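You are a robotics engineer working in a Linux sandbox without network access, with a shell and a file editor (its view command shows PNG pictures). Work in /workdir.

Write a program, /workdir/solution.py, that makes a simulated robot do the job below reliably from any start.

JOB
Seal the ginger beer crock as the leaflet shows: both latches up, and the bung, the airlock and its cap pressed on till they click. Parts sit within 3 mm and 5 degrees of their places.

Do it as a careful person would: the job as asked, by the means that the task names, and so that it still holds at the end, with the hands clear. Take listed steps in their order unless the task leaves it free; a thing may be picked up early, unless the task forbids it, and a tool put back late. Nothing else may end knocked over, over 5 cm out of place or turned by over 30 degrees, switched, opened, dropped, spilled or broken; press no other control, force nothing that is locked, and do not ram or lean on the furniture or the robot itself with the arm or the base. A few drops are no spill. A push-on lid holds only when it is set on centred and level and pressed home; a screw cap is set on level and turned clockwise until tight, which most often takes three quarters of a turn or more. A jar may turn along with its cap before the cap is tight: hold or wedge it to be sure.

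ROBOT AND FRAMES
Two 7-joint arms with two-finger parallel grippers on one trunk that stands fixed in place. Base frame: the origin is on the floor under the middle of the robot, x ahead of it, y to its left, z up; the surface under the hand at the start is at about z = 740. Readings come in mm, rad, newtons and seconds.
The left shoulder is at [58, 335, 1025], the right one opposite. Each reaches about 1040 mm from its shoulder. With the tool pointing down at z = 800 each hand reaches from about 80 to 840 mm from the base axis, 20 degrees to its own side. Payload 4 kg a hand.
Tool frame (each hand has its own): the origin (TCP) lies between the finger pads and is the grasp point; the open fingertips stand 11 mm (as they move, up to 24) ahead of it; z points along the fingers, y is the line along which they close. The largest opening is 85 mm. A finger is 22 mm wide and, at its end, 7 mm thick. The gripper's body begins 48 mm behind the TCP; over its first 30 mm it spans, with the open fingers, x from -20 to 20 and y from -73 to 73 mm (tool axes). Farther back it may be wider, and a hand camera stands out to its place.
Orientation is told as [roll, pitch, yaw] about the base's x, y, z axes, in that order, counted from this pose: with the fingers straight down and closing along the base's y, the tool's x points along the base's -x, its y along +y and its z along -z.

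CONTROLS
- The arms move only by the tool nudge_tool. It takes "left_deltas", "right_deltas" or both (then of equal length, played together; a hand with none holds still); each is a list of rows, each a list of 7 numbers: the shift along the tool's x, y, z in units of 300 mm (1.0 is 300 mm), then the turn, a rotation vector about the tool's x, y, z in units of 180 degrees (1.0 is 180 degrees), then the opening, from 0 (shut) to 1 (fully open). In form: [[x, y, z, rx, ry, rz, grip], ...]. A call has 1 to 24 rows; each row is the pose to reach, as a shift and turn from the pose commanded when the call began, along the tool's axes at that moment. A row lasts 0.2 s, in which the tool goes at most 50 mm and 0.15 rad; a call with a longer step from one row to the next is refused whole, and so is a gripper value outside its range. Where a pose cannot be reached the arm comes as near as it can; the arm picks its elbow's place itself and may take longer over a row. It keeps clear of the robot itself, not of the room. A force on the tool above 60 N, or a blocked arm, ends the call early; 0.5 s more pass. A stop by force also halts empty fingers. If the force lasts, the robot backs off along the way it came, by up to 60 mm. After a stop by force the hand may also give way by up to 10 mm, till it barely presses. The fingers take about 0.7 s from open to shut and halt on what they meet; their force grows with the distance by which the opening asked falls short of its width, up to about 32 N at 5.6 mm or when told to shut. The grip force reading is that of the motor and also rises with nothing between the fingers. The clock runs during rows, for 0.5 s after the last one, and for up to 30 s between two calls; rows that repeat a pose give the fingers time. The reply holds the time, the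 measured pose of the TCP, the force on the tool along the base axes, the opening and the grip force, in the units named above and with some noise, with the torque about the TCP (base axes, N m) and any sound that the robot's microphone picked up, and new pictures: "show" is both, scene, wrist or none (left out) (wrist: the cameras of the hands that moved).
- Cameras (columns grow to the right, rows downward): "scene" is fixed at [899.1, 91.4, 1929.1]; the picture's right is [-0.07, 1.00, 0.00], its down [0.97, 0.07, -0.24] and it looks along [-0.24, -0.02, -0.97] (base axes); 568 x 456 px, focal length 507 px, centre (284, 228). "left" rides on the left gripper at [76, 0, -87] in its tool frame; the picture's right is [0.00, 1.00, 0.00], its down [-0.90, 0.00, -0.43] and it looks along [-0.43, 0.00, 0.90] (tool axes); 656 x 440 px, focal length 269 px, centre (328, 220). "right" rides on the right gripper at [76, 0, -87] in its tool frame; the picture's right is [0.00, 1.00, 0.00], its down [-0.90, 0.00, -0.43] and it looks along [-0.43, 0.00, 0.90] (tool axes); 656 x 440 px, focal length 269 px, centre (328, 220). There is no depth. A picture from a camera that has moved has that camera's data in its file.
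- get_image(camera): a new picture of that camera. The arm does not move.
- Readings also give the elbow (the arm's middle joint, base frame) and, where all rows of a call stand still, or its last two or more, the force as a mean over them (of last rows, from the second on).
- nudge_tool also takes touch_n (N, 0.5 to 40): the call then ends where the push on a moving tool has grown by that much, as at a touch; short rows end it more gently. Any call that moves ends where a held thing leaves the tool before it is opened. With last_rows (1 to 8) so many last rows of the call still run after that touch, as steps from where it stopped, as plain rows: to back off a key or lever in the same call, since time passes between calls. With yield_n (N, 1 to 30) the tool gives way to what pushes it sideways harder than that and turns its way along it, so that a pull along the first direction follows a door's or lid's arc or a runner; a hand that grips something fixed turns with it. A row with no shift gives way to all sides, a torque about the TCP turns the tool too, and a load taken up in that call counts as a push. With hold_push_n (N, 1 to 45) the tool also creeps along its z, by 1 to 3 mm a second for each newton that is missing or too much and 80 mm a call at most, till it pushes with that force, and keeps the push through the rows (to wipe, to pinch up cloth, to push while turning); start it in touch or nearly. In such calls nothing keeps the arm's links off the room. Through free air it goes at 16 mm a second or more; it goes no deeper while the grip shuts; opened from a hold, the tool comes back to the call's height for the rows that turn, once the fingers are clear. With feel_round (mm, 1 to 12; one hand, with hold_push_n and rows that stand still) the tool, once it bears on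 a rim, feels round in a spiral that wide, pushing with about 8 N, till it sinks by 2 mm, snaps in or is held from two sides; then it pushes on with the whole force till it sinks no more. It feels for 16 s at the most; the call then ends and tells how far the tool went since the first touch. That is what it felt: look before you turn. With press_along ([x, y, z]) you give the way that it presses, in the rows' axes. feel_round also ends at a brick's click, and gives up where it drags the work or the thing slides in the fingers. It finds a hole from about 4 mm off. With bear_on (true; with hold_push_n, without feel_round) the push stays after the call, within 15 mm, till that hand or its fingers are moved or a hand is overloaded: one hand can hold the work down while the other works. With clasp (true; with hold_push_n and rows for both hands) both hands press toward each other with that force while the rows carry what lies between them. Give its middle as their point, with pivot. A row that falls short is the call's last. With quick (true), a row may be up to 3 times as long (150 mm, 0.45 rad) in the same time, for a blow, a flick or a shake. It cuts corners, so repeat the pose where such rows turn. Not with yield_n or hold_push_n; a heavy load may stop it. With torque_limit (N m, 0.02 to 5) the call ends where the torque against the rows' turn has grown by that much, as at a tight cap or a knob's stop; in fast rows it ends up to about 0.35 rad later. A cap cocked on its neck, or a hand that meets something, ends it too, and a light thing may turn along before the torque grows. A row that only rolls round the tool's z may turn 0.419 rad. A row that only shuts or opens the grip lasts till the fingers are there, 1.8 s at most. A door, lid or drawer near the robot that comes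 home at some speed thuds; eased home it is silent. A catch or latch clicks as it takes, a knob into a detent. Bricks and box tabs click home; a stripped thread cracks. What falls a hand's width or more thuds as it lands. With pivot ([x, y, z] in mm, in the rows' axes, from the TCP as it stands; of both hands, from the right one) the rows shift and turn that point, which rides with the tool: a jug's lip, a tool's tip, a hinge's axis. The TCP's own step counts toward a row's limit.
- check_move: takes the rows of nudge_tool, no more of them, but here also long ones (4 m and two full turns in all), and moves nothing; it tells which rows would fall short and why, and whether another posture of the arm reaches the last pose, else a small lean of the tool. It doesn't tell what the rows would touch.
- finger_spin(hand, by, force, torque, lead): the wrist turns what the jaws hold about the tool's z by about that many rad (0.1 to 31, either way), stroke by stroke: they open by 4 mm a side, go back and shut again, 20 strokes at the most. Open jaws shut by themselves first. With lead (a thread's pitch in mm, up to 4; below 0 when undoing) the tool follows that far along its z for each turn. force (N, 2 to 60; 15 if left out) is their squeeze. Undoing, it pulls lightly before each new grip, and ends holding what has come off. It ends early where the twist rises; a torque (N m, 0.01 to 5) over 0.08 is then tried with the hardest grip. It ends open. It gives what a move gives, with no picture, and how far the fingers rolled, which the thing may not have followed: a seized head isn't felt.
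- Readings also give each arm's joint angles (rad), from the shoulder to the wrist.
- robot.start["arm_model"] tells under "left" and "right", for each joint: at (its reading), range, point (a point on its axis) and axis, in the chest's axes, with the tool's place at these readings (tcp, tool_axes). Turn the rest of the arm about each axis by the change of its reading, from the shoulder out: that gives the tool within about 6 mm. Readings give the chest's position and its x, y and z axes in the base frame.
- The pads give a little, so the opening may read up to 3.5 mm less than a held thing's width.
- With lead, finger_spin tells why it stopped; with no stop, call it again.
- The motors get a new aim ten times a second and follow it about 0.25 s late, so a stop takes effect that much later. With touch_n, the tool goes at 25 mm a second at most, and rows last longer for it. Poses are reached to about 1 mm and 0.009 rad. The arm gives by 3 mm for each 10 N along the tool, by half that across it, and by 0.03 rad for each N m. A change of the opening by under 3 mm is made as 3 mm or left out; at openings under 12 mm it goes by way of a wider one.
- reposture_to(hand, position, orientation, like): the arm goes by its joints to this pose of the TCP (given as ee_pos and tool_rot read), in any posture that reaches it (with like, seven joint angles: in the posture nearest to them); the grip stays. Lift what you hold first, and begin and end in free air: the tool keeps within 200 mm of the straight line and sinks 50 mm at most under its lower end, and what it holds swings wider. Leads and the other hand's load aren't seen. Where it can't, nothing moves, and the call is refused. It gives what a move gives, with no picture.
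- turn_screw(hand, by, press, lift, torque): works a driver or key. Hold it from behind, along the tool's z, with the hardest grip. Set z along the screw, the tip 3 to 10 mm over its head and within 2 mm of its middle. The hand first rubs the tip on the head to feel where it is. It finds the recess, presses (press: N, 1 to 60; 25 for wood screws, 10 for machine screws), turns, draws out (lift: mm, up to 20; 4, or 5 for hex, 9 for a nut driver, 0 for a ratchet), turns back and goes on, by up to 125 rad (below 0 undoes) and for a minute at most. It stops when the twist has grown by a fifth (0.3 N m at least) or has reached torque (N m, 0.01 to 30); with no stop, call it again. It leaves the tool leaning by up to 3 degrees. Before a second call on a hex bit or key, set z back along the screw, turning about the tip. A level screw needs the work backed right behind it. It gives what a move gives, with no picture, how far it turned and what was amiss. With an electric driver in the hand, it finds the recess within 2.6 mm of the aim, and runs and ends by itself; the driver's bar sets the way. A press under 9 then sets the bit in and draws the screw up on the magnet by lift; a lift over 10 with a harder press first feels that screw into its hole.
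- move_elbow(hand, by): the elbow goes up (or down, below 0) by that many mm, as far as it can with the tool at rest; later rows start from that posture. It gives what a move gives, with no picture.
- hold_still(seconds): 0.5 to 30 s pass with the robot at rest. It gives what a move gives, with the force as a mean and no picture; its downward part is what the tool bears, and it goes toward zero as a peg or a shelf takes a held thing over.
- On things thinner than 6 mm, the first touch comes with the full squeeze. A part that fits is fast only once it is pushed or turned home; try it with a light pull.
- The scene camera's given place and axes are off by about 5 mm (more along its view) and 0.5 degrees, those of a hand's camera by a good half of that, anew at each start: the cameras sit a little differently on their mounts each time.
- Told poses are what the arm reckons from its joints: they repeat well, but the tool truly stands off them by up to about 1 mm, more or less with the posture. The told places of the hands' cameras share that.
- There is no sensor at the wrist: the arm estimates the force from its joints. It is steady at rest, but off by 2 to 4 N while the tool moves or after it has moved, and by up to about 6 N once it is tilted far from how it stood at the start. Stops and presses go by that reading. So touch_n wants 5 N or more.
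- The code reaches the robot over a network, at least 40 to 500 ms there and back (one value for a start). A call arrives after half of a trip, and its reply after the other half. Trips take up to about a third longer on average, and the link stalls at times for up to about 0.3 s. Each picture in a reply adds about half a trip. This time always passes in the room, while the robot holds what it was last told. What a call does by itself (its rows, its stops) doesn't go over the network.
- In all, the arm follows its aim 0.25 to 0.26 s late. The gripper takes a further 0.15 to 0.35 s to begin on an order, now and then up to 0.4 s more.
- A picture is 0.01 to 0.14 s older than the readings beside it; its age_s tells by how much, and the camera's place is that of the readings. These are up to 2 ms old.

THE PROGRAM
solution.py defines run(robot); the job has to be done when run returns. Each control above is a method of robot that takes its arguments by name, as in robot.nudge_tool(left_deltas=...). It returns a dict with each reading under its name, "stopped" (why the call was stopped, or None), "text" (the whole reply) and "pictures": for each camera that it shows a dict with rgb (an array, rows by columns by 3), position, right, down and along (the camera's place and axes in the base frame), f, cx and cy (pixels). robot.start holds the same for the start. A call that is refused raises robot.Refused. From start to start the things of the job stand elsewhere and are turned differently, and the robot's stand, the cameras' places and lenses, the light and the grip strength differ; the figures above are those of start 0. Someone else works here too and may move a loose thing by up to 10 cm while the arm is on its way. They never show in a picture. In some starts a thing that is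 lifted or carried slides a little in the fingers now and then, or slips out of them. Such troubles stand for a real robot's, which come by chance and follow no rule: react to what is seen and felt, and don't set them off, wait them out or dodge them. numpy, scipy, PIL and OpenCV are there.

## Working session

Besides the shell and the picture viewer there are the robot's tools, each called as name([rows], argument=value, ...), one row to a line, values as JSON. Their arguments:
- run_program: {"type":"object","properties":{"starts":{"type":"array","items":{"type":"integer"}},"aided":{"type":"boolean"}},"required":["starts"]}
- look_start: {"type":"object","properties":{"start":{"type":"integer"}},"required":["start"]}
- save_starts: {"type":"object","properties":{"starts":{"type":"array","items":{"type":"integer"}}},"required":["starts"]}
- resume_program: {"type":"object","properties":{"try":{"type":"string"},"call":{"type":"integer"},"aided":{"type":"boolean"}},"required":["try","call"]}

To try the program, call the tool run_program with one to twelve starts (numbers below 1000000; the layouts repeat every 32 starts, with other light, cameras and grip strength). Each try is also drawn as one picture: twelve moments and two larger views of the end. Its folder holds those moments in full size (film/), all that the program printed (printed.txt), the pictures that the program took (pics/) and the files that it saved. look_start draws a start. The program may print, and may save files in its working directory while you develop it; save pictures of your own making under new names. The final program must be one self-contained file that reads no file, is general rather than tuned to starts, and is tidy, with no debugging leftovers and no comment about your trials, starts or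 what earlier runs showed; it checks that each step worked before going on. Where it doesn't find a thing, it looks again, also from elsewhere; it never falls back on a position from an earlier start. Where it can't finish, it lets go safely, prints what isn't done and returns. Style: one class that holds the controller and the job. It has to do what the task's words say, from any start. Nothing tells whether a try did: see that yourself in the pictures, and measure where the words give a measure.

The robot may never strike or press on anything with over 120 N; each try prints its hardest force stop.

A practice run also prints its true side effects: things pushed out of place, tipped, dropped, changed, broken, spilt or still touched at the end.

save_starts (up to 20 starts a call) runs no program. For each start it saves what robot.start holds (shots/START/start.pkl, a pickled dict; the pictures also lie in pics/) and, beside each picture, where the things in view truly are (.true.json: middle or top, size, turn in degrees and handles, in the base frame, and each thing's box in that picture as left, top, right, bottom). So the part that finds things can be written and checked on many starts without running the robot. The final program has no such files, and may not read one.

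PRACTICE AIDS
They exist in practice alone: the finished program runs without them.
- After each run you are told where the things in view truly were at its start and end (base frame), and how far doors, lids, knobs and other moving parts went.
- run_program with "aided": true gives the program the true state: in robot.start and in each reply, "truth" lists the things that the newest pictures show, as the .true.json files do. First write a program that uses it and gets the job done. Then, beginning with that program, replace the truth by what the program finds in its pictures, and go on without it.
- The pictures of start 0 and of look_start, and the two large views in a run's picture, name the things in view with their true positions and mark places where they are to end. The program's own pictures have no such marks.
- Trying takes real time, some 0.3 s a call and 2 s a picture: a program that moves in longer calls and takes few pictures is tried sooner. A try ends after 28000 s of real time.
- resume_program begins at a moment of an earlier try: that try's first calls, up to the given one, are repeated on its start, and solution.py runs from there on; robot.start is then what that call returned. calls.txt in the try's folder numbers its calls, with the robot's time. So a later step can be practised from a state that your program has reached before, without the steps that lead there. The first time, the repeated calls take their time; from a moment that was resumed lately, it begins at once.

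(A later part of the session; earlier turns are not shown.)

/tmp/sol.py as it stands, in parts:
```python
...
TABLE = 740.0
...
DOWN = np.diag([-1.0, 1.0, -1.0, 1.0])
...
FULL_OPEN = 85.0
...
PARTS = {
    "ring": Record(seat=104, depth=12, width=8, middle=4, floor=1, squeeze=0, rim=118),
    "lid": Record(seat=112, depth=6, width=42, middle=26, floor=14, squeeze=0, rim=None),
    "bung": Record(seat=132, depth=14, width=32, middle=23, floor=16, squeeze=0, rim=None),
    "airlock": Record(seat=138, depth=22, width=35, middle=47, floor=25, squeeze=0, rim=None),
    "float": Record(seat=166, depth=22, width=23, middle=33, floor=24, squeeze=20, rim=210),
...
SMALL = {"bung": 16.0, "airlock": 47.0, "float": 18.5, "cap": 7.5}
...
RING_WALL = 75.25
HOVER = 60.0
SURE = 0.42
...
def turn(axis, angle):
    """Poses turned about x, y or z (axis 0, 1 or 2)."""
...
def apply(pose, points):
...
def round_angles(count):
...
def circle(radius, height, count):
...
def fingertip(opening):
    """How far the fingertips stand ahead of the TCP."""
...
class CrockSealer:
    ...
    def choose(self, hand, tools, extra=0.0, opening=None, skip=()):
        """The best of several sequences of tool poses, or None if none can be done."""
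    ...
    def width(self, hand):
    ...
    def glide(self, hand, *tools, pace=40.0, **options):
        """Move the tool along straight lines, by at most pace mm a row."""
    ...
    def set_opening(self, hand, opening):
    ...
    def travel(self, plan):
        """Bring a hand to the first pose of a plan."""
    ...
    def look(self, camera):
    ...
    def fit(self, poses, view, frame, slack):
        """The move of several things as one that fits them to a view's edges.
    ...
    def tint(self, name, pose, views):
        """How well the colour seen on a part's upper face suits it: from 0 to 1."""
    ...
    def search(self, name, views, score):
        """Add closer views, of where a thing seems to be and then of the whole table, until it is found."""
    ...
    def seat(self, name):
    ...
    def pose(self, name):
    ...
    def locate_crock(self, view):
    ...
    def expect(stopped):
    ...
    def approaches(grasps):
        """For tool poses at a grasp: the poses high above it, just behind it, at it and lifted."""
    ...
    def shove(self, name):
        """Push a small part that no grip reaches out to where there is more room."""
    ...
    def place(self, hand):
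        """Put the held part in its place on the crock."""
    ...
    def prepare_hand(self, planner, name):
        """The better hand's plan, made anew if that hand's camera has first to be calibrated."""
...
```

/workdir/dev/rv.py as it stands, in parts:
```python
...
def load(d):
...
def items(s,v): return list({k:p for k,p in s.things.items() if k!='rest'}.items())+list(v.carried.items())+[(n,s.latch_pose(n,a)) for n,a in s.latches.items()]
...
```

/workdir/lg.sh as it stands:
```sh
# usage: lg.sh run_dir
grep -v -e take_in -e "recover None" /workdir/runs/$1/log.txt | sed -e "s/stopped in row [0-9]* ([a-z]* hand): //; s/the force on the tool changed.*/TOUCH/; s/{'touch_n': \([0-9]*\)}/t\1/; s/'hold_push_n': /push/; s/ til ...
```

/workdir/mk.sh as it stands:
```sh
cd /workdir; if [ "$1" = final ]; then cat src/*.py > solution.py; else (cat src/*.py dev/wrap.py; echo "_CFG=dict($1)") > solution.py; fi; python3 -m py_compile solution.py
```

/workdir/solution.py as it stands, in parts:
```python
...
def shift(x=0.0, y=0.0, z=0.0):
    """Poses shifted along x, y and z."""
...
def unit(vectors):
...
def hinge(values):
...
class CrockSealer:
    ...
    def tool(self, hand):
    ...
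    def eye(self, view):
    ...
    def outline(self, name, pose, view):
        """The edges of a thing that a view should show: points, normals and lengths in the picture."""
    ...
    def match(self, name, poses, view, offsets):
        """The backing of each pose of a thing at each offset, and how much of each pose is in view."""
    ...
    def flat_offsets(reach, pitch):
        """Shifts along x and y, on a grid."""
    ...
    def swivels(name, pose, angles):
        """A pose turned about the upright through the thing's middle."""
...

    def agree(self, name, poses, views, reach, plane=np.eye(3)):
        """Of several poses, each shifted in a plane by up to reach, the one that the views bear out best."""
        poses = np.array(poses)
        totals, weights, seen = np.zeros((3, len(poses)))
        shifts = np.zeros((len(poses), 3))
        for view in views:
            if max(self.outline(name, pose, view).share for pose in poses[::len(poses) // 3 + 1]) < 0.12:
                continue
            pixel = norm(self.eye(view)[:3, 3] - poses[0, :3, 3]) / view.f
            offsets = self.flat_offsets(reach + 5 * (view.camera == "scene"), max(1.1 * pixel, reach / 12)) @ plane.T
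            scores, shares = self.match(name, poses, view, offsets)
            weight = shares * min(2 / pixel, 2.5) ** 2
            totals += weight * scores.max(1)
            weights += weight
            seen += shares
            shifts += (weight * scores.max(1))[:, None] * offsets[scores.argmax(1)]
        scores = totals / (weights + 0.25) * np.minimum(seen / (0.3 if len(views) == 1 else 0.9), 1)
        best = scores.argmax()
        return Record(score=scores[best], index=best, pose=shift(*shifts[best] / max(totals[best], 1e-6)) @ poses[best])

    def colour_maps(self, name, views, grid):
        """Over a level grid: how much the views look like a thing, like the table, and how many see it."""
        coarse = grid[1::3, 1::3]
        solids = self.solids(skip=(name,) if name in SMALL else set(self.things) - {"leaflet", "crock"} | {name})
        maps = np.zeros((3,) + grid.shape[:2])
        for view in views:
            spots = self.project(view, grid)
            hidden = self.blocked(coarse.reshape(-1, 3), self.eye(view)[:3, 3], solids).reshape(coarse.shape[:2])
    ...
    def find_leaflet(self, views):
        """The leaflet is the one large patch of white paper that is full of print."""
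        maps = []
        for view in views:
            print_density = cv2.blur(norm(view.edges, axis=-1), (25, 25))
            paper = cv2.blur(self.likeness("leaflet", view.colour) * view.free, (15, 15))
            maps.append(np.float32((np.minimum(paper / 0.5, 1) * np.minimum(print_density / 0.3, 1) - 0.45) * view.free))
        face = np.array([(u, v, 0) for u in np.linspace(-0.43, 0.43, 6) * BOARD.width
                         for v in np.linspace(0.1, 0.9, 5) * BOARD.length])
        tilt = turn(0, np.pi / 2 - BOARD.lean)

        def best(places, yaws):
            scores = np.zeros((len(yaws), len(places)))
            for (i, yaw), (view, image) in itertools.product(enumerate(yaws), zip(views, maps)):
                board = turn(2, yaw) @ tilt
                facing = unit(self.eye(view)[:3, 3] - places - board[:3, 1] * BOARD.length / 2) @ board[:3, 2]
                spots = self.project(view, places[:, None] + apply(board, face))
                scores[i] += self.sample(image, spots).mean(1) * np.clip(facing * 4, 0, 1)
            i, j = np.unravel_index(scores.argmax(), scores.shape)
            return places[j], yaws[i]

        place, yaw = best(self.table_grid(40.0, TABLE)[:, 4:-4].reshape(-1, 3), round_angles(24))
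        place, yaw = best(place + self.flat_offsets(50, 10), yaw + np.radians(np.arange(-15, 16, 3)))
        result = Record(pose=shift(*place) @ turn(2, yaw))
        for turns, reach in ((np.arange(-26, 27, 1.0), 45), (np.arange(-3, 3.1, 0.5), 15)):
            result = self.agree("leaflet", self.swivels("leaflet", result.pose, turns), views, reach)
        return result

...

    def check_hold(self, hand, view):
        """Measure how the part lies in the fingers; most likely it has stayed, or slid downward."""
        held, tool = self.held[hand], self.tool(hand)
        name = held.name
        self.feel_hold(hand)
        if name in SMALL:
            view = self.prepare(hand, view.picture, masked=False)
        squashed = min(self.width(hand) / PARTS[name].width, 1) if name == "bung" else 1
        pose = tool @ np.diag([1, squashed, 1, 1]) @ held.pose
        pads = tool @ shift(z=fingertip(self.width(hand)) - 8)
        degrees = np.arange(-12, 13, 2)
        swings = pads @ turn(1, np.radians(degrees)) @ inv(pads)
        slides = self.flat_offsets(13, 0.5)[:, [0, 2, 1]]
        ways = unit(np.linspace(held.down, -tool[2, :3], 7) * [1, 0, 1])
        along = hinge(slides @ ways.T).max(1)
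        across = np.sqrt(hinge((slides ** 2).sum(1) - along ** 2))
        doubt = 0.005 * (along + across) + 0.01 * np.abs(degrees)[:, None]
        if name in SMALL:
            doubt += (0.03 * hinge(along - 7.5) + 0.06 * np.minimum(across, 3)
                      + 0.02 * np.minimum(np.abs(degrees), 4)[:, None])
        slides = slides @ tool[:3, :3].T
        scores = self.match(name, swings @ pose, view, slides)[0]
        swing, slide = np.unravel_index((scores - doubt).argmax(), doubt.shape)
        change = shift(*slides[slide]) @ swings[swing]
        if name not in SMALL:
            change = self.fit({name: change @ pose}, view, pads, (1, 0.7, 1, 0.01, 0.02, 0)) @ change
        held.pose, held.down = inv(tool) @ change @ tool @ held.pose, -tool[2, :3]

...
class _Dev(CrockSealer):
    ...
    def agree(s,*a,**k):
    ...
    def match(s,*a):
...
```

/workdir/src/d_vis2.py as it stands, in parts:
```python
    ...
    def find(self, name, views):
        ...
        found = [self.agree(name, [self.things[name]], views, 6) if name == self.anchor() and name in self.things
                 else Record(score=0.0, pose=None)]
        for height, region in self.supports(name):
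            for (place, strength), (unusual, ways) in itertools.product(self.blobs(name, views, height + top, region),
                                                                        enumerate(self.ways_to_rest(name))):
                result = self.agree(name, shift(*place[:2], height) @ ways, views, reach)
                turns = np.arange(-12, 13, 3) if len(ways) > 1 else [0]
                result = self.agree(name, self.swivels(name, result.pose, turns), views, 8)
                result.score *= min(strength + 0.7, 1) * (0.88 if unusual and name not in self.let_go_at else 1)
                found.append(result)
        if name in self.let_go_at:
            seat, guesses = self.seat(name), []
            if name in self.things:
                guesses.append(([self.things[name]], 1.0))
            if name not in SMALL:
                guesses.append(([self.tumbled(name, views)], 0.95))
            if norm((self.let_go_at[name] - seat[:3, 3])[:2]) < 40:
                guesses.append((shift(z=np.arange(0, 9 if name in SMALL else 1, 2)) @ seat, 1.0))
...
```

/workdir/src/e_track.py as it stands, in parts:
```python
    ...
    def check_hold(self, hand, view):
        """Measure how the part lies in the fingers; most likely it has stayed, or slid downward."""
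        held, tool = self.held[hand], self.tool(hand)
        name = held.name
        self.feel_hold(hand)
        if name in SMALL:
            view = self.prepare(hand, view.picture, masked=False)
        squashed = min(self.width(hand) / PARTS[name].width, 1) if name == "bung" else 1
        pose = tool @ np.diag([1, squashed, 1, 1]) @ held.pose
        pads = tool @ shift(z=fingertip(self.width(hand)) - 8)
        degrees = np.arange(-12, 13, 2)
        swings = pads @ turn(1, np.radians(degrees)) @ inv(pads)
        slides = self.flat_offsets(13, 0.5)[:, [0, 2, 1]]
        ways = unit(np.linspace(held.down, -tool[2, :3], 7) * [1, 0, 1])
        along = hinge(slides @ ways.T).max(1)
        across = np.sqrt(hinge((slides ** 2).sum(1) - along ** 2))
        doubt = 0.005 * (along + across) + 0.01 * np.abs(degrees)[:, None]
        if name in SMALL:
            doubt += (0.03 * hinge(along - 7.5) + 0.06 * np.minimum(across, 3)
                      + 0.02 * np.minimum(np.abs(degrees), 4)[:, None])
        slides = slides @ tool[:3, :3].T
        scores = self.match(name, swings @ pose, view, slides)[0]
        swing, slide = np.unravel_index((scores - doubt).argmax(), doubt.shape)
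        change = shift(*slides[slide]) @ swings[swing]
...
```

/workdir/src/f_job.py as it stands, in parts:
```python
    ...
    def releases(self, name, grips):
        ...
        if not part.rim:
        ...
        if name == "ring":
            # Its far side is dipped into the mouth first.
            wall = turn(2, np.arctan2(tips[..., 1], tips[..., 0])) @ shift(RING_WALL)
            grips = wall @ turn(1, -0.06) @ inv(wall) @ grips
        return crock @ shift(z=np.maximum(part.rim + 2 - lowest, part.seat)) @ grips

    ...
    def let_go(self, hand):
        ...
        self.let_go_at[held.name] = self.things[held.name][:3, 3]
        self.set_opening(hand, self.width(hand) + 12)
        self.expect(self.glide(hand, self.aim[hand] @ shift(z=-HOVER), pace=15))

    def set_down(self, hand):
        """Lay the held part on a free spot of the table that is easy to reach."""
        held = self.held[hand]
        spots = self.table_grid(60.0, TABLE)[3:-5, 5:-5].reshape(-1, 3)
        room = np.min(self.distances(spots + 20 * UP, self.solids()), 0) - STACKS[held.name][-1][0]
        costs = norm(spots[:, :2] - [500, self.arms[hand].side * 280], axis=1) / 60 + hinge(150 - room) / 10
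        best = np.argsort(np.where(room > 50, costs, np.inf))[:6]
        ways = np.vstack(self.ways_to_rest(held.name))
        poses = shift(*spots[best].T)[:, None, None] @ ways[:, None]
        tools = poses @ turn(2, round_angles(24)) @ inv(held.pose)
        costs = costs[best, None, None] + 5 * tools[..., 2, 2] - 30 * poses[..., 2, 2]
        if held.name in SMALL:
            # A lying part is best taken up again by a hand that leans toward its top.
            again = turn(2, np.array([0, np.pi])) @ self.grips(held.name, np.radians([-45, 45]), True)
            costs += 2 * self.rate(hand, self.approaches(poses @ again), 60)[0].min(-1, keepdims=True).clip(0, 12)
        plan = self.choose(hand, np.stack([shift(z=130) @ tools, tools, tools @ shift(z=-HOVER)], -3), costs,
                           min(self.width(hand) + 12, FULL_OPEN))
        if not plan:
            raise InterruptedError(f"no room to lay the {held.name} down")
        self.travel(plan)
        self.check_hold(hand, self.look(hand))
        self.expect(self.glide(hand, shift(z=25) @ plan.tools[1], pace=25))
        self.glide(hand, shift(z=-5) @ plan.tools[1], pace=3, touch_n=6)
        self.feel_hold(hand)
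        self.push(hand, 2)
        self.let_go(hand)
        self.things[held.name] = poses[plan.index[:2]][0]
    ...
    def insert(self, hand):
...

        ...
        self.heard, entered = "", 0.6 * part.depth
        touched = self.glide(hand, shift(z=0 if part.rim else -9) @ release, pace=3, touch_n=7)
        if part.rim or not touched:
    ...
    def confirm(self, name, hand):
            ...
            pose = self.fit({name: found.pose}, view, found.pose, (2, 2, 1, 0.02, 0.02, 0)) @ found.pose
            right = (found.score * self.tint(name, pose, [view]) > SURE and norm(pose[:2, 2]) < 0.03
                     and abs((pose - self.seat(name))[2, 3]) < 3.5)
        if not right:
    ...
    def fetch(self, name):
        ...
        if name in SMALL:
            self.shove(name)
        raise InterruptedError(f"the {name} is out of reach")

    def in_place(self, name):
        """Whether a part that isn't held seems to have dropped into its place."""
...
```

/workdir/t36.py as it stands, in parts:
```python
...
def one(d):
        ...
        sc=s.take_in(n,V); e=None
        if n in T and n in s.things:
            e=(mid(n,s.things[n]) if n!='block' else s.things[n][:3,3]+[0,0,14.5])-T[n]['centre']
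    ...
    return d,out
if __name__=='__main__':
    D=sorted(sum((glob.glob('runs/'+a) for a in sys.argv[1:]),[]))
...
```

```bash
cd /workdir; sed -i "s/if n in T and n in s.things:/if n in T and n in s.things and n!='leaflet':/" t36.py; cp solution.py /tmp/old_sol.py
cat > /tmp/e1.py <<'EOF'
from dev.ed import *
fn('agree','''    def agree(self, name, poses, views, reach, plane=np.eye(3)):
        """Of several poses, each shifted in a plane by up to reach, the one that the views bear out best.

        The cameras may be off, so each view finds its own shift, which counts across its line of sight.
        """
        poses = np.array(poses)
        totals, weights, seen = np.zeros((3, len(poses)))
        pulls, firmness = np.zeros((len(poses), 3)), np.zeros((len(poses), 3, 3))
        for view in views:
            if max(self.outline(name, pose, view).share for pose in poses[::len(poses) // 3 + 1]) < 0.12:
                continue
            sight = (poses[0] - self.eye(view))[:3, 3]
            pixel, ray = norm(sight) / view.f, unit(sight) @ plane * [1, 1, 0]
            offsets = self.flat_offsets(reach + 5 * (view.camera == "scene"), max(1.1 * pixel, reach / 12))
            scores, shares = self.match(name, poses, view, offsets @ plane.T)
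            weight = shares * min(2 / pixel, 2.5) ** 2
            totals += weight * scores.max(1)
            weights += weight
            seen += shares
            firm = np.multiply.outer(weight * hinge(scores.max(1)) ** 2, np.eye(3) - np.outer(ray, ray))
            firmness += firm
            pulls += np.einsum("pij,pj->pi", firm, offsets[scores.argmax(1)])
        scores = totals / (weights + 0.25) * np.minimum(seen / (0.3 if len(views) == 1 else 0.9), 1)
        best = scores.argmax()
        offset = plane @ np.linalg.solve(firmness[best] + 1e-6 * np.eye(3), pulls[best])
        return Record(score=scores[best], index=best, pose=shift(*offset) @ poses[best])
''')
rep('''        for turns, reach in ((np.arange(-26, 27, 1.0), 45), (np.arange(-3, 3.1, 0.5), 15)):
            result = self.agree("leaflet", self.swivels("leaflet", result.pose, turns), views, reach)
''','''        for degrees, pitch, reach in ((26, 1.0, 45), (8, 1.0, 35), (3, 0.5, 15)):
            turns = np.arange(-degrees, degrees + 0.1, pitch)
            result = self.agree("leaflet", self.swivels("leaflet", result.pose, turns), views, reach)
''')
EOF
PYTHONPATH=. python3 /tmp/e1.py; sh mk.sh ""; time OMP_NUM_THREADS=1 python3 t36.py '033_*' '020_*' '01[0-9]_*'
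```

```text
47
leaflet score med 0.80 err med 0.0 
crock score med 0.75 err med 3.2 
lid score med 0.82 err med 2.2 033/80:0.64,14
ring score med 0.78 err med 4.0 018/13:0.79,9 019/8:0.78,9 020/27:0.75,10 033/84:0.74,13
block score med 0.64 err med 3.2 020/25:0.63,10
cap score med 0.62 err med 3.6 019/1:0.57,10 020/25:0.55,10
float score med 0.65 err med 2.8 
bung score med 0.65 err med 3.0 
airlock score med 0.55 err med 3.2 018/13:0.44,10 020/15:0.43,6 020/21:0.41,3 020/25:0.40,14 033/84:0.33,5 033/85:0.28,7
real	4m10.848s
user	8m6.480s
sys	0m1.650s
```

```bash
cd /workdir; cat t23.py; python3 t23.py '033_*' | cut -c1-220; python3 t29.py '033_*' | cut -c1-200
```

```text
import pickle,glob,sys,numpy as np
for d in sorted(glob.glob('runs/'+sys.argv[1])):
    S=pickle.load(open(d+'/shots.pkl','rb')); out=[]; last=None
    for x in S:
        T=x['T']
        if 'lid' in T and abs(T['lid']['centre'][2]-869)<2 and not any(h and h.name=='lid' for h in x['snap']['held'].values()):
            e=tuple(int(a) for a in np.subtract(T['lid']['centre'],T['crock']['centre'])[:2]); n=len(x['snap']['seated']); L=sum(a<.1 for a in x['snap']['latches'].values())
            if e!=last: out.append(f'{n+L}:{e}'); last=e
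    print(d[-7:],' '.join(out).replace(', ',','))
print(T['lid'],T['crock'],T['ring'])
start76 
start77 1:(-1,-1) 4:(-1,-2) 4:(-1,-1) 5:(-1,-2) 7:(-1,-1)
start78 1:(-1,1) 4:(-1,0)
start79 1:(1,-1) 3:(0,0) 4:(1,-1) 5:(2,-1)
start80 1:(-1,-1) 3:(-1,0) 4:(-2,0) 4:(-1,0) 4:(2,1)
start81 
start82 1:(-1,-1) 4:(-1,0) 4:(0,0)
start83 1:(-1,0) 4:(-2,1) 4:(-1,0)
start84 1:(-2,-1) 4:(-2,0) 4:(-1,0) 7:(-1,-1)
start85 1:(3,-1) 4:(2,-1)
start86 1:(1,0) 4:(2,0) 5:(1,0) 5:(2,0)
start87 1:(0,1) 3:(-1,1) 4:(0,1) 5:(1,2)
{'name': 'crock lid', 'centre': [507.0, -56.0, 869.0], 'size': [159.0, 159.0, 34.0], 'yaw': 172.0, 'tilt': 0, 'foot_top_z': [852.0, 886.0]} {'name': 'stoneware crock', 'centre': [506.0, -58.0, 799.0], 'size': [190.0, 172
033_start77 57f:(0,1,33,0,1) 58:(0,1,11,1,1) 65:(1,0,11,1,1)
033_start78 51f:(0,0,32,0,0) 52:(0,0,11,0,0) 59:(0,1,11,0,0)
033_start79 63f:(0,1,33,0,1) 64:(0,0,11,1,1) 71:(0,1,11,0,0)
033_start80 60f:(0,1,32,0,0) 61:(0,1,11,0,0)
033_start82 65f:(0,1,33,1,1) 66:(-1,1,11,1,1) 73:(0,1,11,1,0)
033_start83 57f:(1,1,32,0,0) 58:(1,1,11,0,0)
033_start84 78f:(0,0,32,0,0) 79:(0,0,11,0,0) 86:(0,0,11,1,1)
033_start85 63f:(0,0,32,0,1) 64:(0,0,11,1,1) 71:(1,1,11,0,0)
033_start86 73f:(1,1,32,1,0) 74:(0,1,11,0,0) 81:(1,1,11,1,1)
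033_start87 57f:(-2,-1,33,0,0) 58:(-2,-1,11,0,0) 65:(-1,-1,11,0,0)
```

View /workdir/start0/pics/000_scene.png

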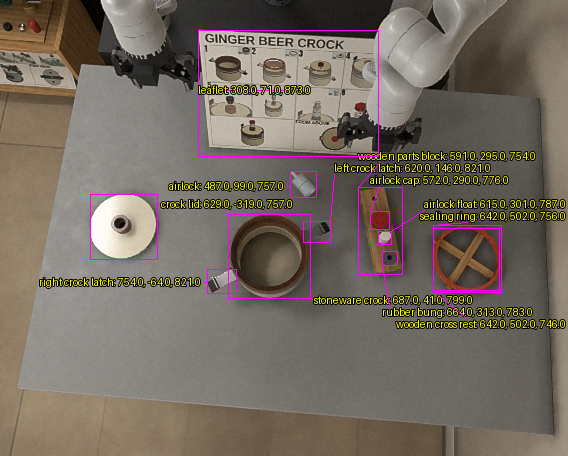

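```bash
cd /workdir; ls runs/033_start85 runs/033_start85/film; sh lg.sh 033_start85 | sed -n '/===== lid/,/===== first/p' | cut -c1-120;  sh lg.sh 033_start80 | sed -n '/===== bung/,/===== airl/p' | cut -c1-120
```

```text
runs/033_start85:
calls.txt
film
film.png
log.txt
pics
printed.txt
shots.pkl
solution.py
start.pkl

runs/033_start85/film:
00_0s.png
01_23s.png
02_43s.png
03_71s.png
04_96s.png
05_123s.png
06_146s.png
07_187s.png
08_234s.png
09_293s.png
10_346s.png
11_418s.png
[46 t90] ===== lid cpu 16
[60 t111] #20 locate crock 0.91 621.9 15.8 740.0 err 0.9 -0.2 -0.1
[60 t111] #21 locate crock 0.90 622.4 17.3 740.0 err 1.4 1.3 -0.1
[60 t111] #22 locate crock 0.85 624.5 17.9 740.0 err 3.5 1.9 -0.1
[60 t111] #23 locate crock 0.78 624.6 18.5 740.0 err 3.6 2.5 -0.1
[60 t111] #24 locate crock 0.90 622.4 17.4 740.0 err 1.4 1.4 -0.1
[60 t111] #25 locate crock 0.90 621.6 15.8 740.0 err 0.6 -0.2 -0.1
[60 t111] calibrate left -0.9 4.0 1.5 0.39 -0.57 0.09 dz -0.3 err 2.6 0.3 -0.1
[60 t111] pick lid left cost 2.6 lean 0 open 64
[63 t119] #26 locate lid 0.91 535.5 304.7 740.0 err 2.5 -0.3 0.0
[65 t122] #27 locate lid 0.92 534.6 305.1 740.0 err 1.6 0.1 0.0
[67 t125]    l t12 [534.8, 305.2, 776.2] F [0, 0, 0] w 64.4  
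[69 t127] #28 hold lid 0.92 d -0.4 0.3 0.6 w 41.7 err -0.0 0.2 -0.6 tilt 0.4/0 true -0.5 0.4 19.2
[72 t131] #29 hold lid 0.86 d -0.4 -0.1 0.4 w 41.3 err -0.1 0.2 -0.6 tilt 0.4/0 true -0.8 0.3 19.6
[75 t136] #30 hold lid 0.73 d -1.4 -0.1 -0.9 w 41.3 err 1.1 2.3 -0.2 tilt 0.2/1 true 0.0 0.6 19.2
[75 t136] #30 locate crock 0.84 624.7 16.5 740.0 err 3.7 0.5 -0.1
[78 t139] #31 hold lid 0.84 d -0.0 -0.1 -0.7 w 41.3 err 0.9 1.6 0.3 tilt 0.0/1 true -0.7 0.6 18.9
[80 t143]    l t7 [624.4, 14.3, 889.3] F [-2, 0, -4] w 41.3  TOUCH
[84 t148] #32 confirm lid 0.85 1.00 err 0.7 1.5 0.0
[84 t148] ===== first latch cpu 22
[110 t189] ===== bung cpu 21
[110 t189] pick bung right cost 5.0 lean 10 open 54
[114 t197] #37 locate bung 0.85 579.7 -275.4 769.0 err -0.3 0.6 0.0
[116 t199] #38 locate bung 0.86 579.3 -275.4 769.0 err -0.7 0.6 0.0
[118 t202]    r t12 [576.7, -275.0, 809.4] F [0, 0, 0] w 54.1  
[120 t204] #39 hold bung 0.71 d -0.5 -0.0 -0.0 w 25.3 err -1.6 0.1 -0.1 true -1.6 -0.7 27.2
[123 t208] #40 hold bung 0.72 d 0.0 0.0 0.5 w 25.3 err -1.9 0.8 -0.7 tilt 0.1/0 true -0.8 -0.3 27.2
[125 t211] #41 hold bung 0.67 d 0.0 -0.0 0.0 w 25.3 err -1.6 0.1 -1.0 tilt 0.2/0 true -1.2 0.1 26.9
[125 t211] #41 locate lid 0.83 674.9 -19.8 852.0 err -0.1 0.2 -0.0
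[128 t214] #42 hold bung 0.69 d -0.0 -0.0 0.0 w 29.7 err -1.7 -0.0 -1.1 tilt 0.2/0 true -1.1 -0.0 26.8
[128 t214] #42 locate lid 0.83 674.7 -19.7 852.0 err -0.3 0.3 -0.0
[130 t217]    r t7 [672.1, -20.5, 923.6] F [-1, 1, 1] w 31.3  TOUCH
[131 t219]    r {push15} [673.7, -20.6, 917.0] F [-4, -2, 13] w 31.3  
[132 t221]    r {push22} [675.2, -20.5, 914.7] F [-4, -2, 21] w 30.8  
[133 t224]    r {push29} [675.7, -20.2, 911.2] F [-4, -4, 29] w 30.8  
[134 t226]    r {push36} [675.8, -20.1, 911.2] F [-7, -5, 36] w 30.8  
[135 t228]    r {push2} [676.3, -19.9, 912.0] F [4, 0, 2] w 30.8  
[136 t228] #43 hold bung 0.74 d -0.0 -0.0 0.5 w 30.8 err 1.6 0.1 -7.0 tilt 0.7/10 true -3.2 0.1 20.8
[137 t228] #44 locate lid 0.84 675.2 -19.7 852.0 err 0.2 0.3 -0.0
[142 t236] #45 locate lid 0.90 675.7 -19.2 852.0 err 0.7 0.8 -0.0
[144 t239]    r t7 [667.9, -19.5, 933.6] F [1, 2, 1] w 0.0  TOUCH
[145 t241]    r {push22} [668.2, -18.6, 933.2] F [-7, -1, 22] w 0.0  
[146 t244]    r {push29} [667.7, -17.1, 932.3] F [-10, -2, 29] w 0.0  
[147 t246]    r {push36} [666.6, -17.9, 925.2] F [-16, -6, 37] w 0.0 ['heard: snap'] 
[148 t249]    r {push2} [667.0, -17.9, 925.6] F [-4, 1, 2] w 0.0  
[151 t252] #46 locate lid 0.92 678.3 -17.8 852.0 err -0.7 1.2 -0.0
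[151 t252] #46 confirm bung 0.83 1.00 err -0.7 1.2 -0.0
[151 t252] ===== airlock cpu 23
```

```bash
cd /workdir; cat > t37.py <<'EOF'
# relative aiming error just before each insertion, and how the insertion went
import re,glob,sys,numpy as np
for a in sys.argv[1:]:
  R={}
  for d in sorted(glob.glob('runs/'+a)):
    L=open(d+'/log.txt').read().split('\n'); h=None; c=None
    for i,l in enumerate(L):
        k=re.search(r' hold (\w+) .* err (\S+) (\S+) (\S+)',l)
        if k: h=(k[1],np.array([float(k[2]),float(k[3])]))
        k=re.search(r' locate (crock|lid).* err (\S+) (\S+) (\S+)',l)
        if k: c=np.array([float(k[2]),float(k[3])])
        if "'touch_n': 7" in l and h and ' hold ' in L[i-1]+L[i-2]:
            nxt=[]
            for x in L[i+1:]:
                if 'push' not in x: break
                nxt.append(x)
            tag=('F' if any('feel_round' in x for x in nxt) else '')+('' if h[0] not in('bung','airlock','cap') or any('snap' in x for x in nxt+[l]) else 'X')
            R.setdefault(h[0],[]).append((np.linalg.norm(h[1]-c),tag,d[14:]))
  print(a)
  for n,v in R.items(): print('  ',n,'rms %.2f'%np.sqrt(np.mean([x[0]**2 for x in v])),' '.join('%.1f%s'%x[:2]+(f'({x[2]})' if x[1] else '') for x in v))
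EOF
python3 t37.py '020_*' '033_*';  sh lg.sh 033_start86 | sed -n '/===== airl/,/===== float/p' | cut -c1-120
```

```text
020_*
   ring rms 0.64 0.5 0.8 0.1 0.3 0.4 0.4 0.6 0.9 0.5 1.2 0.4
   lid rms 1.70 1.7 3.0 1.4 1.3 0.7 0.9 0.4 1.1 1.4 2.2 2.1 2.5 1.3
   bung rms 1.18 0.5 0.3 0.7 0.9 1.7 1.5 1.9 0.7 1.3 1.3 0.9
   airlock rms 2.78 1.2 0.9 4.6X(15) 1.7 3.8 4.6F(21) 3.4 2.2 0.6 0.3 2.7
   float rms 1.12 0.3 0.6 0.9 0.4 1.6 0.3 1.0 1.9 1.6 1.5 0.2
   cap rms 0.94 1.2 0.9 1.2X(15) 1.2X(15) 1.9X(15) 0.4X(15) 0.2X(15) 0.4X(15) 0.8X(15) 0.3X(15) 0.6X(15) 0.2X(15) 0.6X(15) 0.8X(15) 0.1X(15) 0.5X(15) 1.2X(15) 0.4X(15) 0.4X(15) 0.9X(15) 1.9 1.1 0.5 1.0 0.9 1.0 1.2 1.1
033_*
   ring rms 0.95 2.1 0.6 0.6 0.7 0.6 0.4 0.4 1.1 0.3 0.9 0.6 1.5
   lid rms 1.79 1.3 1.9 1.5 1.6 2.6 1.0 2.0 3.0 0.2 1.3
   bung rms 1.34 0.9 1.1 1.2 1.4X(80) 1.9X(82) 1.9 0.8 0.6 1.5 1.5
   airlock rms 1.35 2.5 0.5 1.0 0.2 0.7 1.0 0.3 3.0 0.2X(86) 0.8X(86) 0.7X(86) 1.3 1.5
   float rms 1.35 1.0 0.5 0.9 1.7 1.3 1.4 1.0 0.9 1.3 2.4
   cap rms 1.06 0.9 0.6 1.0 1.1 0.8 1.1 1.0 1.2 0.4 1.9
[119 t176] ===== airlock cpu 21
[119 t176] pick airlock right cost 0.1 lean 90 open 85.0
[122 t182] #38 locate airlock 0.65 537.3 -439.1 757.5 err 1.0 0.2 0.5 tilt 90.0/90
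[124 t183] #39 locate airlock 0.72 536.4 -439.5 757.5 err 0.0 -0.3 0.5 tilt 90.0/90
[126 t187]    r t12 [514.0, -411.2, 764.1] F [-1, 0, 0] w 85.1  
[128 t188] #40 hold airlock 0.79 d -0.0 0.0 0.0 w 71.6 err -0.2 -0.1 -0.5 tilt 90.0/90 true 0.2 0.0 7.1
[131 t192] #41 hold airlock 0.56 d 0.0 -0.0 -0.0 w 71.6 err -0.0 -0.4 -0.1 tilt 90.0/90 true 0.3 -0.3 7.5
[133 t196] #42 hold airlock 0.79 d -1.0 0.0 -0.5 w 71.6 err 1.9 -0.1 1.0 tilt 90.0/90 true 0.9 -0.5 8.1
[135 t201]    r t6 [443.4, -169.8, 764.2] F [-1, 1, 1] w 71.6  TOUCH
[136 t203]    r {push2} [443.6, -170.0, 764.2] F [-1, 0, 3] w 71.6  
[139 t206] #43 locate airlock 0.80 460.3 -137.6 757.5 err 1.6 -0.7 0.5 tilt 90.0/91
[139 t206] pick airlock right cost 6.2 lean 45 open 57
[144 t217] #44 locate airlock 0.56 459.4 -134.5 757.5 err 1.5 2.2 0.5 tilt 90.0/91
[146 t219] #45 locate airlock 0.37 459.5 -134.5 757.5 err 1.6 2.2 0.5 tilt 90.0/91
[148 t222]    r t12 [442.4, -189.1, 766.7] F [0, 1, 1] w 57.6  
[150 t223] #46 hold airlock 0.73 d -0.5 -0.0 -0.0 w 34.0 err 0.9 2.4 0.9 tilt 90.0/91 true -6.0 0.1 20.8
[153 t226] #47 hold airlock 0.72 d -0.0 0.0 -0.5 w 34.0 err 1.4 2.3 1.1 tilt 90.0/91 true -5.9 0.6 20.4
[157 t236] #48 hold airlock 0.56 d -0.0 -0.0 0.5 w 34.0 err -0.2 0.1 -2.6 tilt 0.2/1 true -6.6 0.2 20.1
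[157 t236] #48 locate lid bung 0.90 688.3 -147.2 852.0 err 0.3 -0.2 0.0
[160 t238] #49 hold airlock 0.60 d -3.0 -0.0 3.0 w 34.0 err 0.3 0.1 -6.7 tilt 0.1/1 true -7.0 -0.3 20.1
[160 t238] #49 locate lid bung 0.84 688.2 -147.1 852.0 err 0.2 -0.1 0.0
[162 t242]    r t7 [683.5, -155.0, 933.5] F [-1, 0, 5] w 34.0  
[165 t245] #50 hold airlock 0.59 d -0.0 -0.0 0.0 w 34.0 err -0.0 -0.5 -7.2 tilt 0.3/1 true -6.1 -0.2 20.2
[165 t245] #50 locate lid bung 0.91 688.4 -146.8 852.0 err 0.4 0.2 0.0
[168 t247] #51 hold airlock 0.65 d -0.0 0.0 -0.0 w 34.0 err 0.6 0.4 -6.7 tilt 0.2/1 true -7.2 -0.4 19.8
[168 t247] #51 locate lid bung 0.83 688.0 -147.1 852.0 err -0.0 -0.1 0.0
[170 t251]    r t7 [683.6, -155.1, 933.5] F [-1, 1, 5] w 34.0  
[173 t253] #52 hold airlock 0.58 d -0.5 -0.0 0.5 w 34.0 err -0.5 -0.2 -7.6 tilt 0.3/1 true -6.4 0.3 20.4
[173 t253] #52 locate lid bung 0.91 688.5 -147.1 852.0 err 1.5 -0.1 0.0
[176 t256] #53 hold airlock 0.65 d 0.0 -0.0 0.0 w 34.0 err 0.5 -0.3 -8.0 tilt 0.2/1 true -6.3 -0.6 19.9
[176 t256] #53 locate lid bung 0.80 688.2 -147.1 852.0 err 1.2 -0.1 0.0
[178 t260]    r t7 [683.4, -155.0, 933.6] F [-1, 1, 6] w 34.0  
[184 t269] #54 hold airlock 0.51 d 0.5 0.0 0.5 w 34.0 err -5.1 -6.5 0.2 tilt 90.0/91 true -5.5 0.2 20.2
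[186 t273]    r t6 [389.3, -227.5, 766.6] F [-3, 0, -2] w 34.0  TOUCH
[187 t275]    r {push2} [389.3, -227.5, 766.5] F [-4, -1, 0] w 34.0  
[190 t278] #55 locate airlock 0.57 352.0 -277.8 757.5 err -4.4 -7.0 0.5 tilt 90.0/91
[201 t302] pick airlock right cost 4.7 lean 58 open 57
[204 t309] #60 locate airlock 0.70 356.6 -272.4 757.5 err 0.1 -1.4 0.5 tilt 90.0/91
[206 t311] #61 locate airlock 0.77 356.5 -272.3 757.5 err -0.0 -1.4 0.5 tilt 90.0/91
[208 t314]    r t12 [388.6, -229.6, 767.6] F [-2, 0, -1] w 56.9  
[210 t315] #62 hold airlock 0.64 d 0.0 -0.0 -0.5 w 34.0 err -0.5 -1.4 0.9 tilt 90.0/91 true -7.3 -0.4 18.0
[213 t318] #63 hold airlock 0.50 d 0.0 -0.0 0.0 w 34.0 err -0.4 -0.8 0.3 tilt 90.0/91 true -8.1 -0.1 17.7
[216 t325] #64 hold airlock 0.52 d 0.0 -0.0 -0.0 w 34.0 err 0.4 -0.3 -1.1 tilt 0.1/1 true -7.9 -0.3 17.5
[216 t325] #64 locate lid bung 0.69 688.3 -147.0 852.0 err 1.3 -0.0 0.0
[219 t327] #65 hold airlock 0.55 d -0.5 0.0 -0.0 w 34.0 err -0.2 -0.3 -0.6 tilt 0.1/1 true -8.8 0.2 17.9
[219 t327] #65 locate lid bung 0.86 688.1 -147.2 852.0 err 1.1 -0.2 0.0
[221 t332]    r t7 [685.0, -157.0, 931.4] F [0, 0, 2] w 34.0  TOUCH
[222 t334]    r {push15} [685.0, -157.0, 931.0] F [-3, 0, 15] w 34.0  
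[223 t336]    r {push22} [684.9, -157.3, 930.1] F [-4, -2, 22] w 33.7 ['heard: snap'] 
[224 t338]    r {push2} [685.1, -157.0, 930.3] F [1, 1, 2] w 33.7  
[228 t343] #66 locate lid bung 0.84 688.5 -147.2 852.0 err 0.5 -0.2 0.0
[228 t343] #66 confirm airlock 0.69 1.00 err 0.5 -0.2 -0.0
[228 t343] ===== float cpu 38
```

```bash
cd /workdir; cat > t38.py <<'EOF'
# replay of hold checks for small parts with different priors
from dev.rv import *
import re,inspect,textwrap
from multiprocessing import Pool
src=open('solution.py').read(); a=src.index('    def check_hold'); src=textwrap.dedent(src[a:src.index('    # -----',a)])
a=src.index('        doubt += ('); b=src.index('    slides = slides @ tool')
VAR={'cur':'0.03*hinge(along-7.5)+0.06*np.minimum(across,3)+0.02*np.minimum(np.abs(degrees),4)[:,None]',
 'old':'0.03*hinge(along-7.5)+0.035*across',
 'first':'0.03*hinge(along-7.5)+(0.015 if FIRST else 0.06)*np.minimum(across,3)+0.02*np.minimum(np.abs(degrees),4)[:,None]',
 'weak':'0.03*hinge(along-7.5)+0.025*across+0.02*np.minimum(np.abs(degrees),4)[:,None]',
 'along':'0.02*np.minimum(along,3)+0.03*hinge(along-7.5)+0.035*across+0.02*np.minimum(np.abs(degrees),4)[:,None]',
 'along2':'0.04*np.minimum(along,3)+0.03*hinge(along-7.5)+0.05*across+0.02*np.minimum(np.abs(degrees),4)[:,None]',
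 }
def one(d):
    start,S=load(d[5:]); L=open(d+'/log.txt').read(); out={}
    lid={int(k[1]):np.array([float(k[2]),float(k[3])]) for k in re.finditer(r'#(\d+) locate lid.* err (\S+) (\S+) ',L)}
    for key,expr in VAR.items():
        g=dict(vars(m)); exec(src[:a]+'        doubt += '+expr+'\n'+src[b:],g); held=None; last={}
        for i,x in enumerate(S):
            H=[(h,v) for h,v in x['snap']['held'].items() if v]
            if not H: held=None; continue
            hand,h=H[0]
            if h.name not in m.SMALL or x['tag']!='hold': continue
            s,v=at(start,S,i); g['FIRST']=held is None
            if held is None: held=copy.deepcopy(h); n=0
            s.held[hand]=held
            try: g['check_hold'](s,hand,v)
            except InterruptedError: continue
            if i in lid:
                n+=1
                if n==2:
                    p=s.tool(hand)@held.pose; e=mid(h.name,p)-x['T'][h.name]['centre']; e[:2]+=(p[:3,3]-mid(h.name,p))[:2]-lid[i]
                    out.setdefault((key,h.name),[]).append((d[14:],np.hypot(*e[:2]),e[2]))
    return out
if __name__=='__main__':
    D=sorted(sum((glob.glob('runs/'+a) for a in sys.argv[1:]),[])); R={}
    for o in Pool(2).map(one,D,1):
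        for k,v in o.items(): R.setdefault(k,[]).extend(v)
    for n in m.SMALL:
        for key in VAR:
            v=R[key,n]; print(n,key,len(v),'rms %.2f z %.2f'%tuple(np.sqrt(np.mean([(x[1]**2,x[2]**2) for x in v],0))),' '.join('%s:%.1f/%.0f'%x for x in v if x[1]>2 or abs(x[2])>3))
EOF
time OMP_NUM_THREADS=1 python3 t38.py '033_*' '020_*' '019_*'
```

```text
bung cur 29 rms 1.48 z 1.83 1:1.2/-3 4:1.9/-4 6:2.3/-1 17:2.2/-0 24:2.1/-1 25:2.7/-2 78:1.5/-3
bung old 29 rms 1.50 z 1.90 1:2.7/-4 4:2.5/-4 6:2.0/-1 77:2.3/-1
bung first 29 rms 1.61 z 1.95 1:1.2/-3 3:2.1/-1 4:1.9/-4 6:2.3/-1 17:2.2/-0 24:2.1/-1 25:3.2/-2 78:1.5/-3 86:2.5/-2
bung weak 29 rms 1.55 z 1.77 1:1.7/-5 3:2.1/-1 6:2.9/-1 17:2.2/-0 24:2.6/-2 25:2.2/-1 86:2.5/-2
bung along 29 rms 1.38 z 1.14 6:2.9/-1 17:2.2/-0 24:2.1/-1 25:2.2/-1
bung along2 29 rms 1.31 z 1.01 6:2.8/-1 25:2.2/-1
airlock cur 30 rms 1.99 z 3.65 3:0.7/-4 6:3.1/-4 15:3.8/-4 17:1.5/-6 18:3.6/-11 21:4.2/-2 22:3.1/-2 23:2.7/-3 25:0.3/-3 27:2.7/-4 77:2.6/0 79:1.1/-3 82:0.7/-4 84:0.3/-5 85:2.9/-3 86:0.2/-7
airlock old 30 rms 2.10 z 2.85 3:3.0/-3 6:1.5/-5 15:4.5/-2 17:1.5/-6 18:3.3/-2 21:4.5/-1 22:3.5/-2 23:2.2/-3 27:2.7/-4 77:2.6/0 79:1.1/-3 82:0.7/-4 83:2.8/-2 84:1.2/-5 85:3.3/-3 86:0.7/-7
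airlock first 30 rms 2.14 z 3.72 3:0.7/-4 4:2.8/-4 6:3.1/-4 15:5.0/-1 17:1.5/-6 18:3.6/-11 21:4.2/-2 22:3.1/-2 25:0.3/-3 27:2.7/-4 77:2.6/0 78:3.0/-6 79:1.1/-3 84:0.3/-5 85:2.8/-4 86:0.2/-7
airlock weak 30 rms 2.09 z 2.89 3:1.1/-3 4:2.0/-3 6:1.3/-6 11:2.2/0 15:5.0/-1 17:1.5/-6 18:3.3/-2 21:4.5/-1 22:3.5/-2 23:2.2/-3 27:2.7/-4 77:2.6/0 79:1.1/-3 82:0.7/-4 84:0.5/-4 85:3.3/-3 86:1.6/-7
airlock along 30 rms 2.03 z 1.78 6:2.0/-3 15:4.5/-2 17:2.1/-4 18:3.5/-1 21:4.5/-1 22:3.5/-2 27:2.9/-2 77:2.6/0 85:3.3/-3
airlock along2 30 rms 2.11 z 1.60 6:2.0/-3 15:4.5/-2 17:2.6/-2 18:3.8/-0 21:4.5/-1 22:3.5/-2 27:3.4/-1 77:2.4/0 85:3.3/-3
float cur 29 rms 1.41 z 1.25 16:2.3/-2 18:2.3/0 23:2.6/-2 87:2.5/-1
float old 29 rms 1.14 z 1.33 0:0.9/-3
float first 29 rms 1.31 z 1.13 18:2.3/0 23:2.6/-2
float weak 29 rms 1.31 z 1.07 18:2.0/1 23:2.6/-2 87:2.1/-0
float along 29 rms 1.27 z 0.72 18:2.0/1 23:2.6/-2 87:2.1/-0
float along2 29 rms 1.27 z 0.68 18:2.0/1 23:2.6/-2 87:2.1/-0
cap cur 34 rms 1.06 z 1.20 78:0.6/-3
cap old 34 rms 1.14 z 1.28 
cap first 34 rms 1.19 z 1.40 17:2.2/1 78:0.6/-3 87:2.8/-2
cap weak 34 rms 1.40 z 1.52 0:2.6/-1 6:1.0/-3 15:2.1/-1 17:2.2/1 27:2.2/-3 87:2.8/-2
cap along 34 rms 1.12 z 0.79 0:2.2/-0
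cap along2 34 rms 1.02 z 0.57 
real	6m40.678s
user	12m36.916s
sys	0m26.462s
```

```bash
cd /workdir; cat > /tmp/e1.py <<'EOF'
from dev.ed import *
rep('''            doubt += (0.03 * hinge(along - 7.5) + 0.06 * np.minimum(across, 3)
''','''            doubt += (0.04 * np.minimum(along, 3) + 0.03 * hinge(along - 7.5) + 0.05 * across
''')
rep('shift(z=0 if part.rim else -9) @ release','shift(z=0 if part.rim else -16) @ release')
rep('''                result.score *= min(strength + 0.7, 1) * (0.88 if unusual and name not in self.let_go_at else 1)
''','''                unlikely = name not in self.let_go_at and (unusual or name == "ring" and height == TABLE)
                result.score *= min(strength + 0.7, 1) * (0.85 if unlikely else 1)
''')
rep('''            # Its far side is dipped into the mouth first.
''','''            # Its far side is dipped into the mouth first, with room to spare.
''')
rep('grips = wall @ turn(1, -0.06) @ inv(wall) @ grips','grips = wall @ shift(0.8) @ turn(1, -0.06) @ inv(wall) @ grips')
rep('''        self.set_opening(hand, self.width(hand) + 12)
        self.expect(self.glide(hand, self.aim[hand] @ shift(z=-HOVER), pace=15))
''','''        self.set_opening(hand, self.width(hand) + 12)
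        if self.in_mouth(held.name):
            self.tuck_in(hand)
        self.expect(self.glide(hand, self.aim[hand] @ shift(z=-HOVER), pace=15))

    def in_mouth(self, name):
        return name == "ring" and norm((self.things[name] - self.seat(name))[:3, 3]) < 45

    def tuck_in(self, hand):
        """With the open fingers astride the ring's wall, push it off the crock's rim into the mouth."""
        outward = (self.aim[hand] @ shift(z=fingertip(self.width(hand))) - self.things["crock"])[:3, 3] * [1, 1, 0]
        goal = (RING_WALL + 2 - self.width(hand) / 2) * unit(outward)
        self.glide(hand, shift(*goal - outward) @ self.aim[hand], pace=3, touch_n=10)

    def free_ring(self):
        """Tuck in a ring that is caught on the crock's rim where no grip reaches it."""
        crock, opening = shift(*self.things["crock"][:3, 3]), 30
        wall = apply(inv(crock) @ self.things["ring"], circle(RING_WALL, 4, 36))
        x, y, _ = wall[(norm(wall[:, :2], axis=1) + wall[:, 2]).argmax()]
        tips = crock @ shift(x, y, PARTS["ring"].rim + 2) @ turn(2, np.arctan2(y, x) + np.array([1, -1]) * np.pi / 2)
        tools = self.approaches(tips @ DOWN @ shift(z=-fingertip(opening)))
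        plan = self.prepare_hand(lambda hand, name: self.choose(hand, tools, 0, opening, (name, "crock")), "ring")
        if plan:
            self.set_opening(plan.hand, opening)
            self.travel(plan)
            self.expect(self.glide(plan.hand, plan.tools[2] @ shift(z=-25)))
            self.glide(plan.hand, plan.tools[2], pace=3, touch_n=7)
            self.tuck_in(plan.hand)
''')
rep('''            self.shove(name)
        raise''','''            self.shove(name)
        elif self.in_mouth(name):
            self.free_ring()
        raise''')
rep('norm(pose[:2, 2]) < 0.03\n','norm(pose[:2, 2]) < 0.035\n')
EOF
PYTHONPATH=. python3 /tmp/e1.py; python3 - <<'EOF'
import pickle
S=pickle.load(open('/workdir/runs/033_start76/shots.pkl','rb')); print([(i,S[i]['n'],S[i]['cam']) for i in (16,17,18,19,20)])
EOF
sh mk.sh "resume=('033_start76',19),step='ring',recover=True"
```

```text
[(16, 36, 'right'), (17, 39, 'right'), (18, 42, 'right'), (19, 46, 'right'), (20, 50, 'left')]
```

resume_program(try="runs/033_start76", call=46, aided=true)

```text
start 76: the program ran to its end; ended at 377 s after 112 calls; force stops 0; side effects: none; picture: runs/034_start76/film.png
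truly, at the start (base frame, mm): stoneware crock middle [654.0, -21.0, 799.0], turned -74.0 degrees; sealing ring middle [851.0, -359.0, 756.0], turned -97.0 degrees; crock lid middle [674.0, 320.0, 757.0], turned -8.0 degrees; airlock float middle [625.0, -207.0, 787.0], turned -85.0 degrees; rubber bung middle [575.0, -211.0, 783.0], turned -85.0 degrees; airlock middle [805.0, 111.0, 757.0], turned -103.0 degrees; airlock cap middle [670.0, -203.0, 776.0], turned -85.0 degrees; left crock latch middle [619.0, 99.0, 821.0], turned to 100.0 degrees (shut 0.0, open 100.0); right crock latch middle [688.0, -141.0, 821.0], turned to 100.0 degrees (shut 0.0, open 100.0); wooden parts block middle [650.0, -205.0, 754.0], turned -85.0 degrees
truly, at the end (base frame, mm): stoneware crock middle [654.0, -21.0, 799.0], turned -74.0 degrees; sealing ring middle [652.0, -19.0, 853.0], turned -72.0 degrees; crock lid middle [674.0, 320.0, 757.0], turned -8.0 degrees; airlock float middle [625.0, -207.0, 787.0], turned -85.0 degrees; rubber bung middle [575.0, -211.0, 783.0], turned -85.0 degrees; airlock middle [805.0, 111.0, 757.0], turned -103.0 degrees; airlock cap middle [670.0, -203.0, 776.0], turned -85.0 degrees; left crock latch middle [619.0, 99.0, 821.0], turned to 100.0 degrees (shut 0.0, open 100.0)
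truly, parts that move: left crock latch turns from 0 (shut) to 100 (open) degrees: 100 at the start, 100 to 100 on the way, 100 at the end; right crock latch turns from 0 (shut) to 100 (open) degrees: 100 at the start, 100 to 100 on the way, 100 at the end
ring: the ring doesn't sit right
ring: the ring doesn't sit right
ring: the ring doesn't sit right
ring: the ring doesn't sit right
ring: the ring doesn't sit right
ring: the ring doesn't sit right
ring: the ring doesn't sit right
Not done: ring, lid, first latch, second latch, bung, airlock, float, cap.
```

```bash
cd /workdir; cat > /tmp/e1.py <<'EOF'
from dev.ed import *
fn('confirm','''    def lies_level(self, name, view):
        """Whether the ring or the lid lies level in the crock's mouth; one that is propped up is seen to."""
        tilts, ways = np.radians([0, 2, 4, 6, 9, 12, 16])[:, None], turn(2, round_angles(12))
        propped = shift(z=RING_WALL * np.sin(tilts)) @ ways @ turn(1, tilts) @ inv(ways)
        found = self.agree(name, self.seat(name) @ propped.reshape(-1, 4, 4), [view], 4)
        pose = self.things[name] = self.fit({name: found.pose}, view, found.pose, (2, 2, 1, 0.02, 0.02, 0)) @ found.pose
        if found.score * self.tint(name, pose, [view]) < SURE:
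            return False
        if norm(pose[:2, 2]) < 0.035 and abs((pose - self.seat(name))[2, 3]) < 3.5:
            return True
        if name == "ring":
            self.free_ring()
        else:
            self.jammed = name
        return False

    def confirm(self, name, hand):
        """See that a part sits in its place."""
        self.set_opening(hand, FULL_OPEN)
        view = self.look(hand)
        if name in SMALL:
            self.locate_crock(view)
            found = self.agree(name, shift(z=np.array([0, 0, 12, 24])) @ self.seat(name), [view], 3)
            right = "snap" in self.heard or found.index == 0 and found.score > SURE * 0.6
        else:
            right = self.lies_level(name, view)
        if not right:
            self.things.pop(name, None)
            self.upset = True
            raise InterruptedError(f"the {name} doesn't sit right")
        self.things[name] = self.seat(name)
        self.seated.append(name)
        self.let_go_at.pop(name, None)
''')
EOF
PYTHONPATH=. python3 /tmp/e1.py; sh mk.sh "resume=('033_start76',19),step='ring',recover=True"
```

```text
(no output)
```

resume_program(try="runs/033_start76", call=46, aided=true)

```text
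start 76: the program ran to its end; ended at 536 s after 228 calls; force stops 0; side effects: none; picture: runs/035_start76/film.png
truly, at the start (base frame, mm): stoneware crock middle [654.0, -21.0, 799.0], turned -74.0 degrees; sealing ring middle [851.0, -359.0, 756.0], turned -97.0 degrees; crock lid middle [674.0, 320.0, 757.0], turned -8.0 degrees; airlock float middle [625.0, -207.0, 787.0], turned -85.0 degrees; rubber bung middle [575.0, -211.0, 783.0], turned -85.0 degrees; airlock middle [805.0, 111.0, 757.0], turned -103.0 degrees; airlock cap middle [670.0, -203.0, 776.0], turned -85.0 degrees; left crock latch middle [619.0, 99.0, 821.0], turned to 100.0 degrees (shut 0.0, open 100.0); right crock latch middle [688.0, -141.0, 821.0], turned to 100.0 degrees (shut 0.0, open 100.0); wooden parts block middle [650.0, -205.0, 754.0], turned -85.0 degrees
truly, at the end (base frame, mm): stoneware crock middle [654.0, -21.0, 799.0], turned -75.0 degrees; crock lid middle [655.0, -20.0, 869.0], turned -54.0 degrees; airlock float middle [655.0, -19.0, 925.0], turned -71.0 degrees; rubber bung middle [655.0, -20.0, 886.0], turned -72.0 degrees; airlock middle [655.0, -20.0, 914.0], turned 45.0 degrees; airlock cap middle [655.0, -20.0, 946.0], turned -70.0 degrees; left crock latch middle [631.0, 64.0, 859.0], turned to -0.0 degrees (shut 0.0, open 100.0)
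truly, parts that move: left crock latch turns from 0 (shut) to 100 (open) degrees: 100 at the start, -0 to 100 on the way, -0 at the end; right crock latch turns from 0 (shut) to 100 (open) degrees: 100 at the start, -0 to 100 on the way, -0 at the end
ring: the ring doesn't sit right
The crock is sealed.
```

```bash
cd /workdir; sh mk.sh ""
```

```text
(no output)
```

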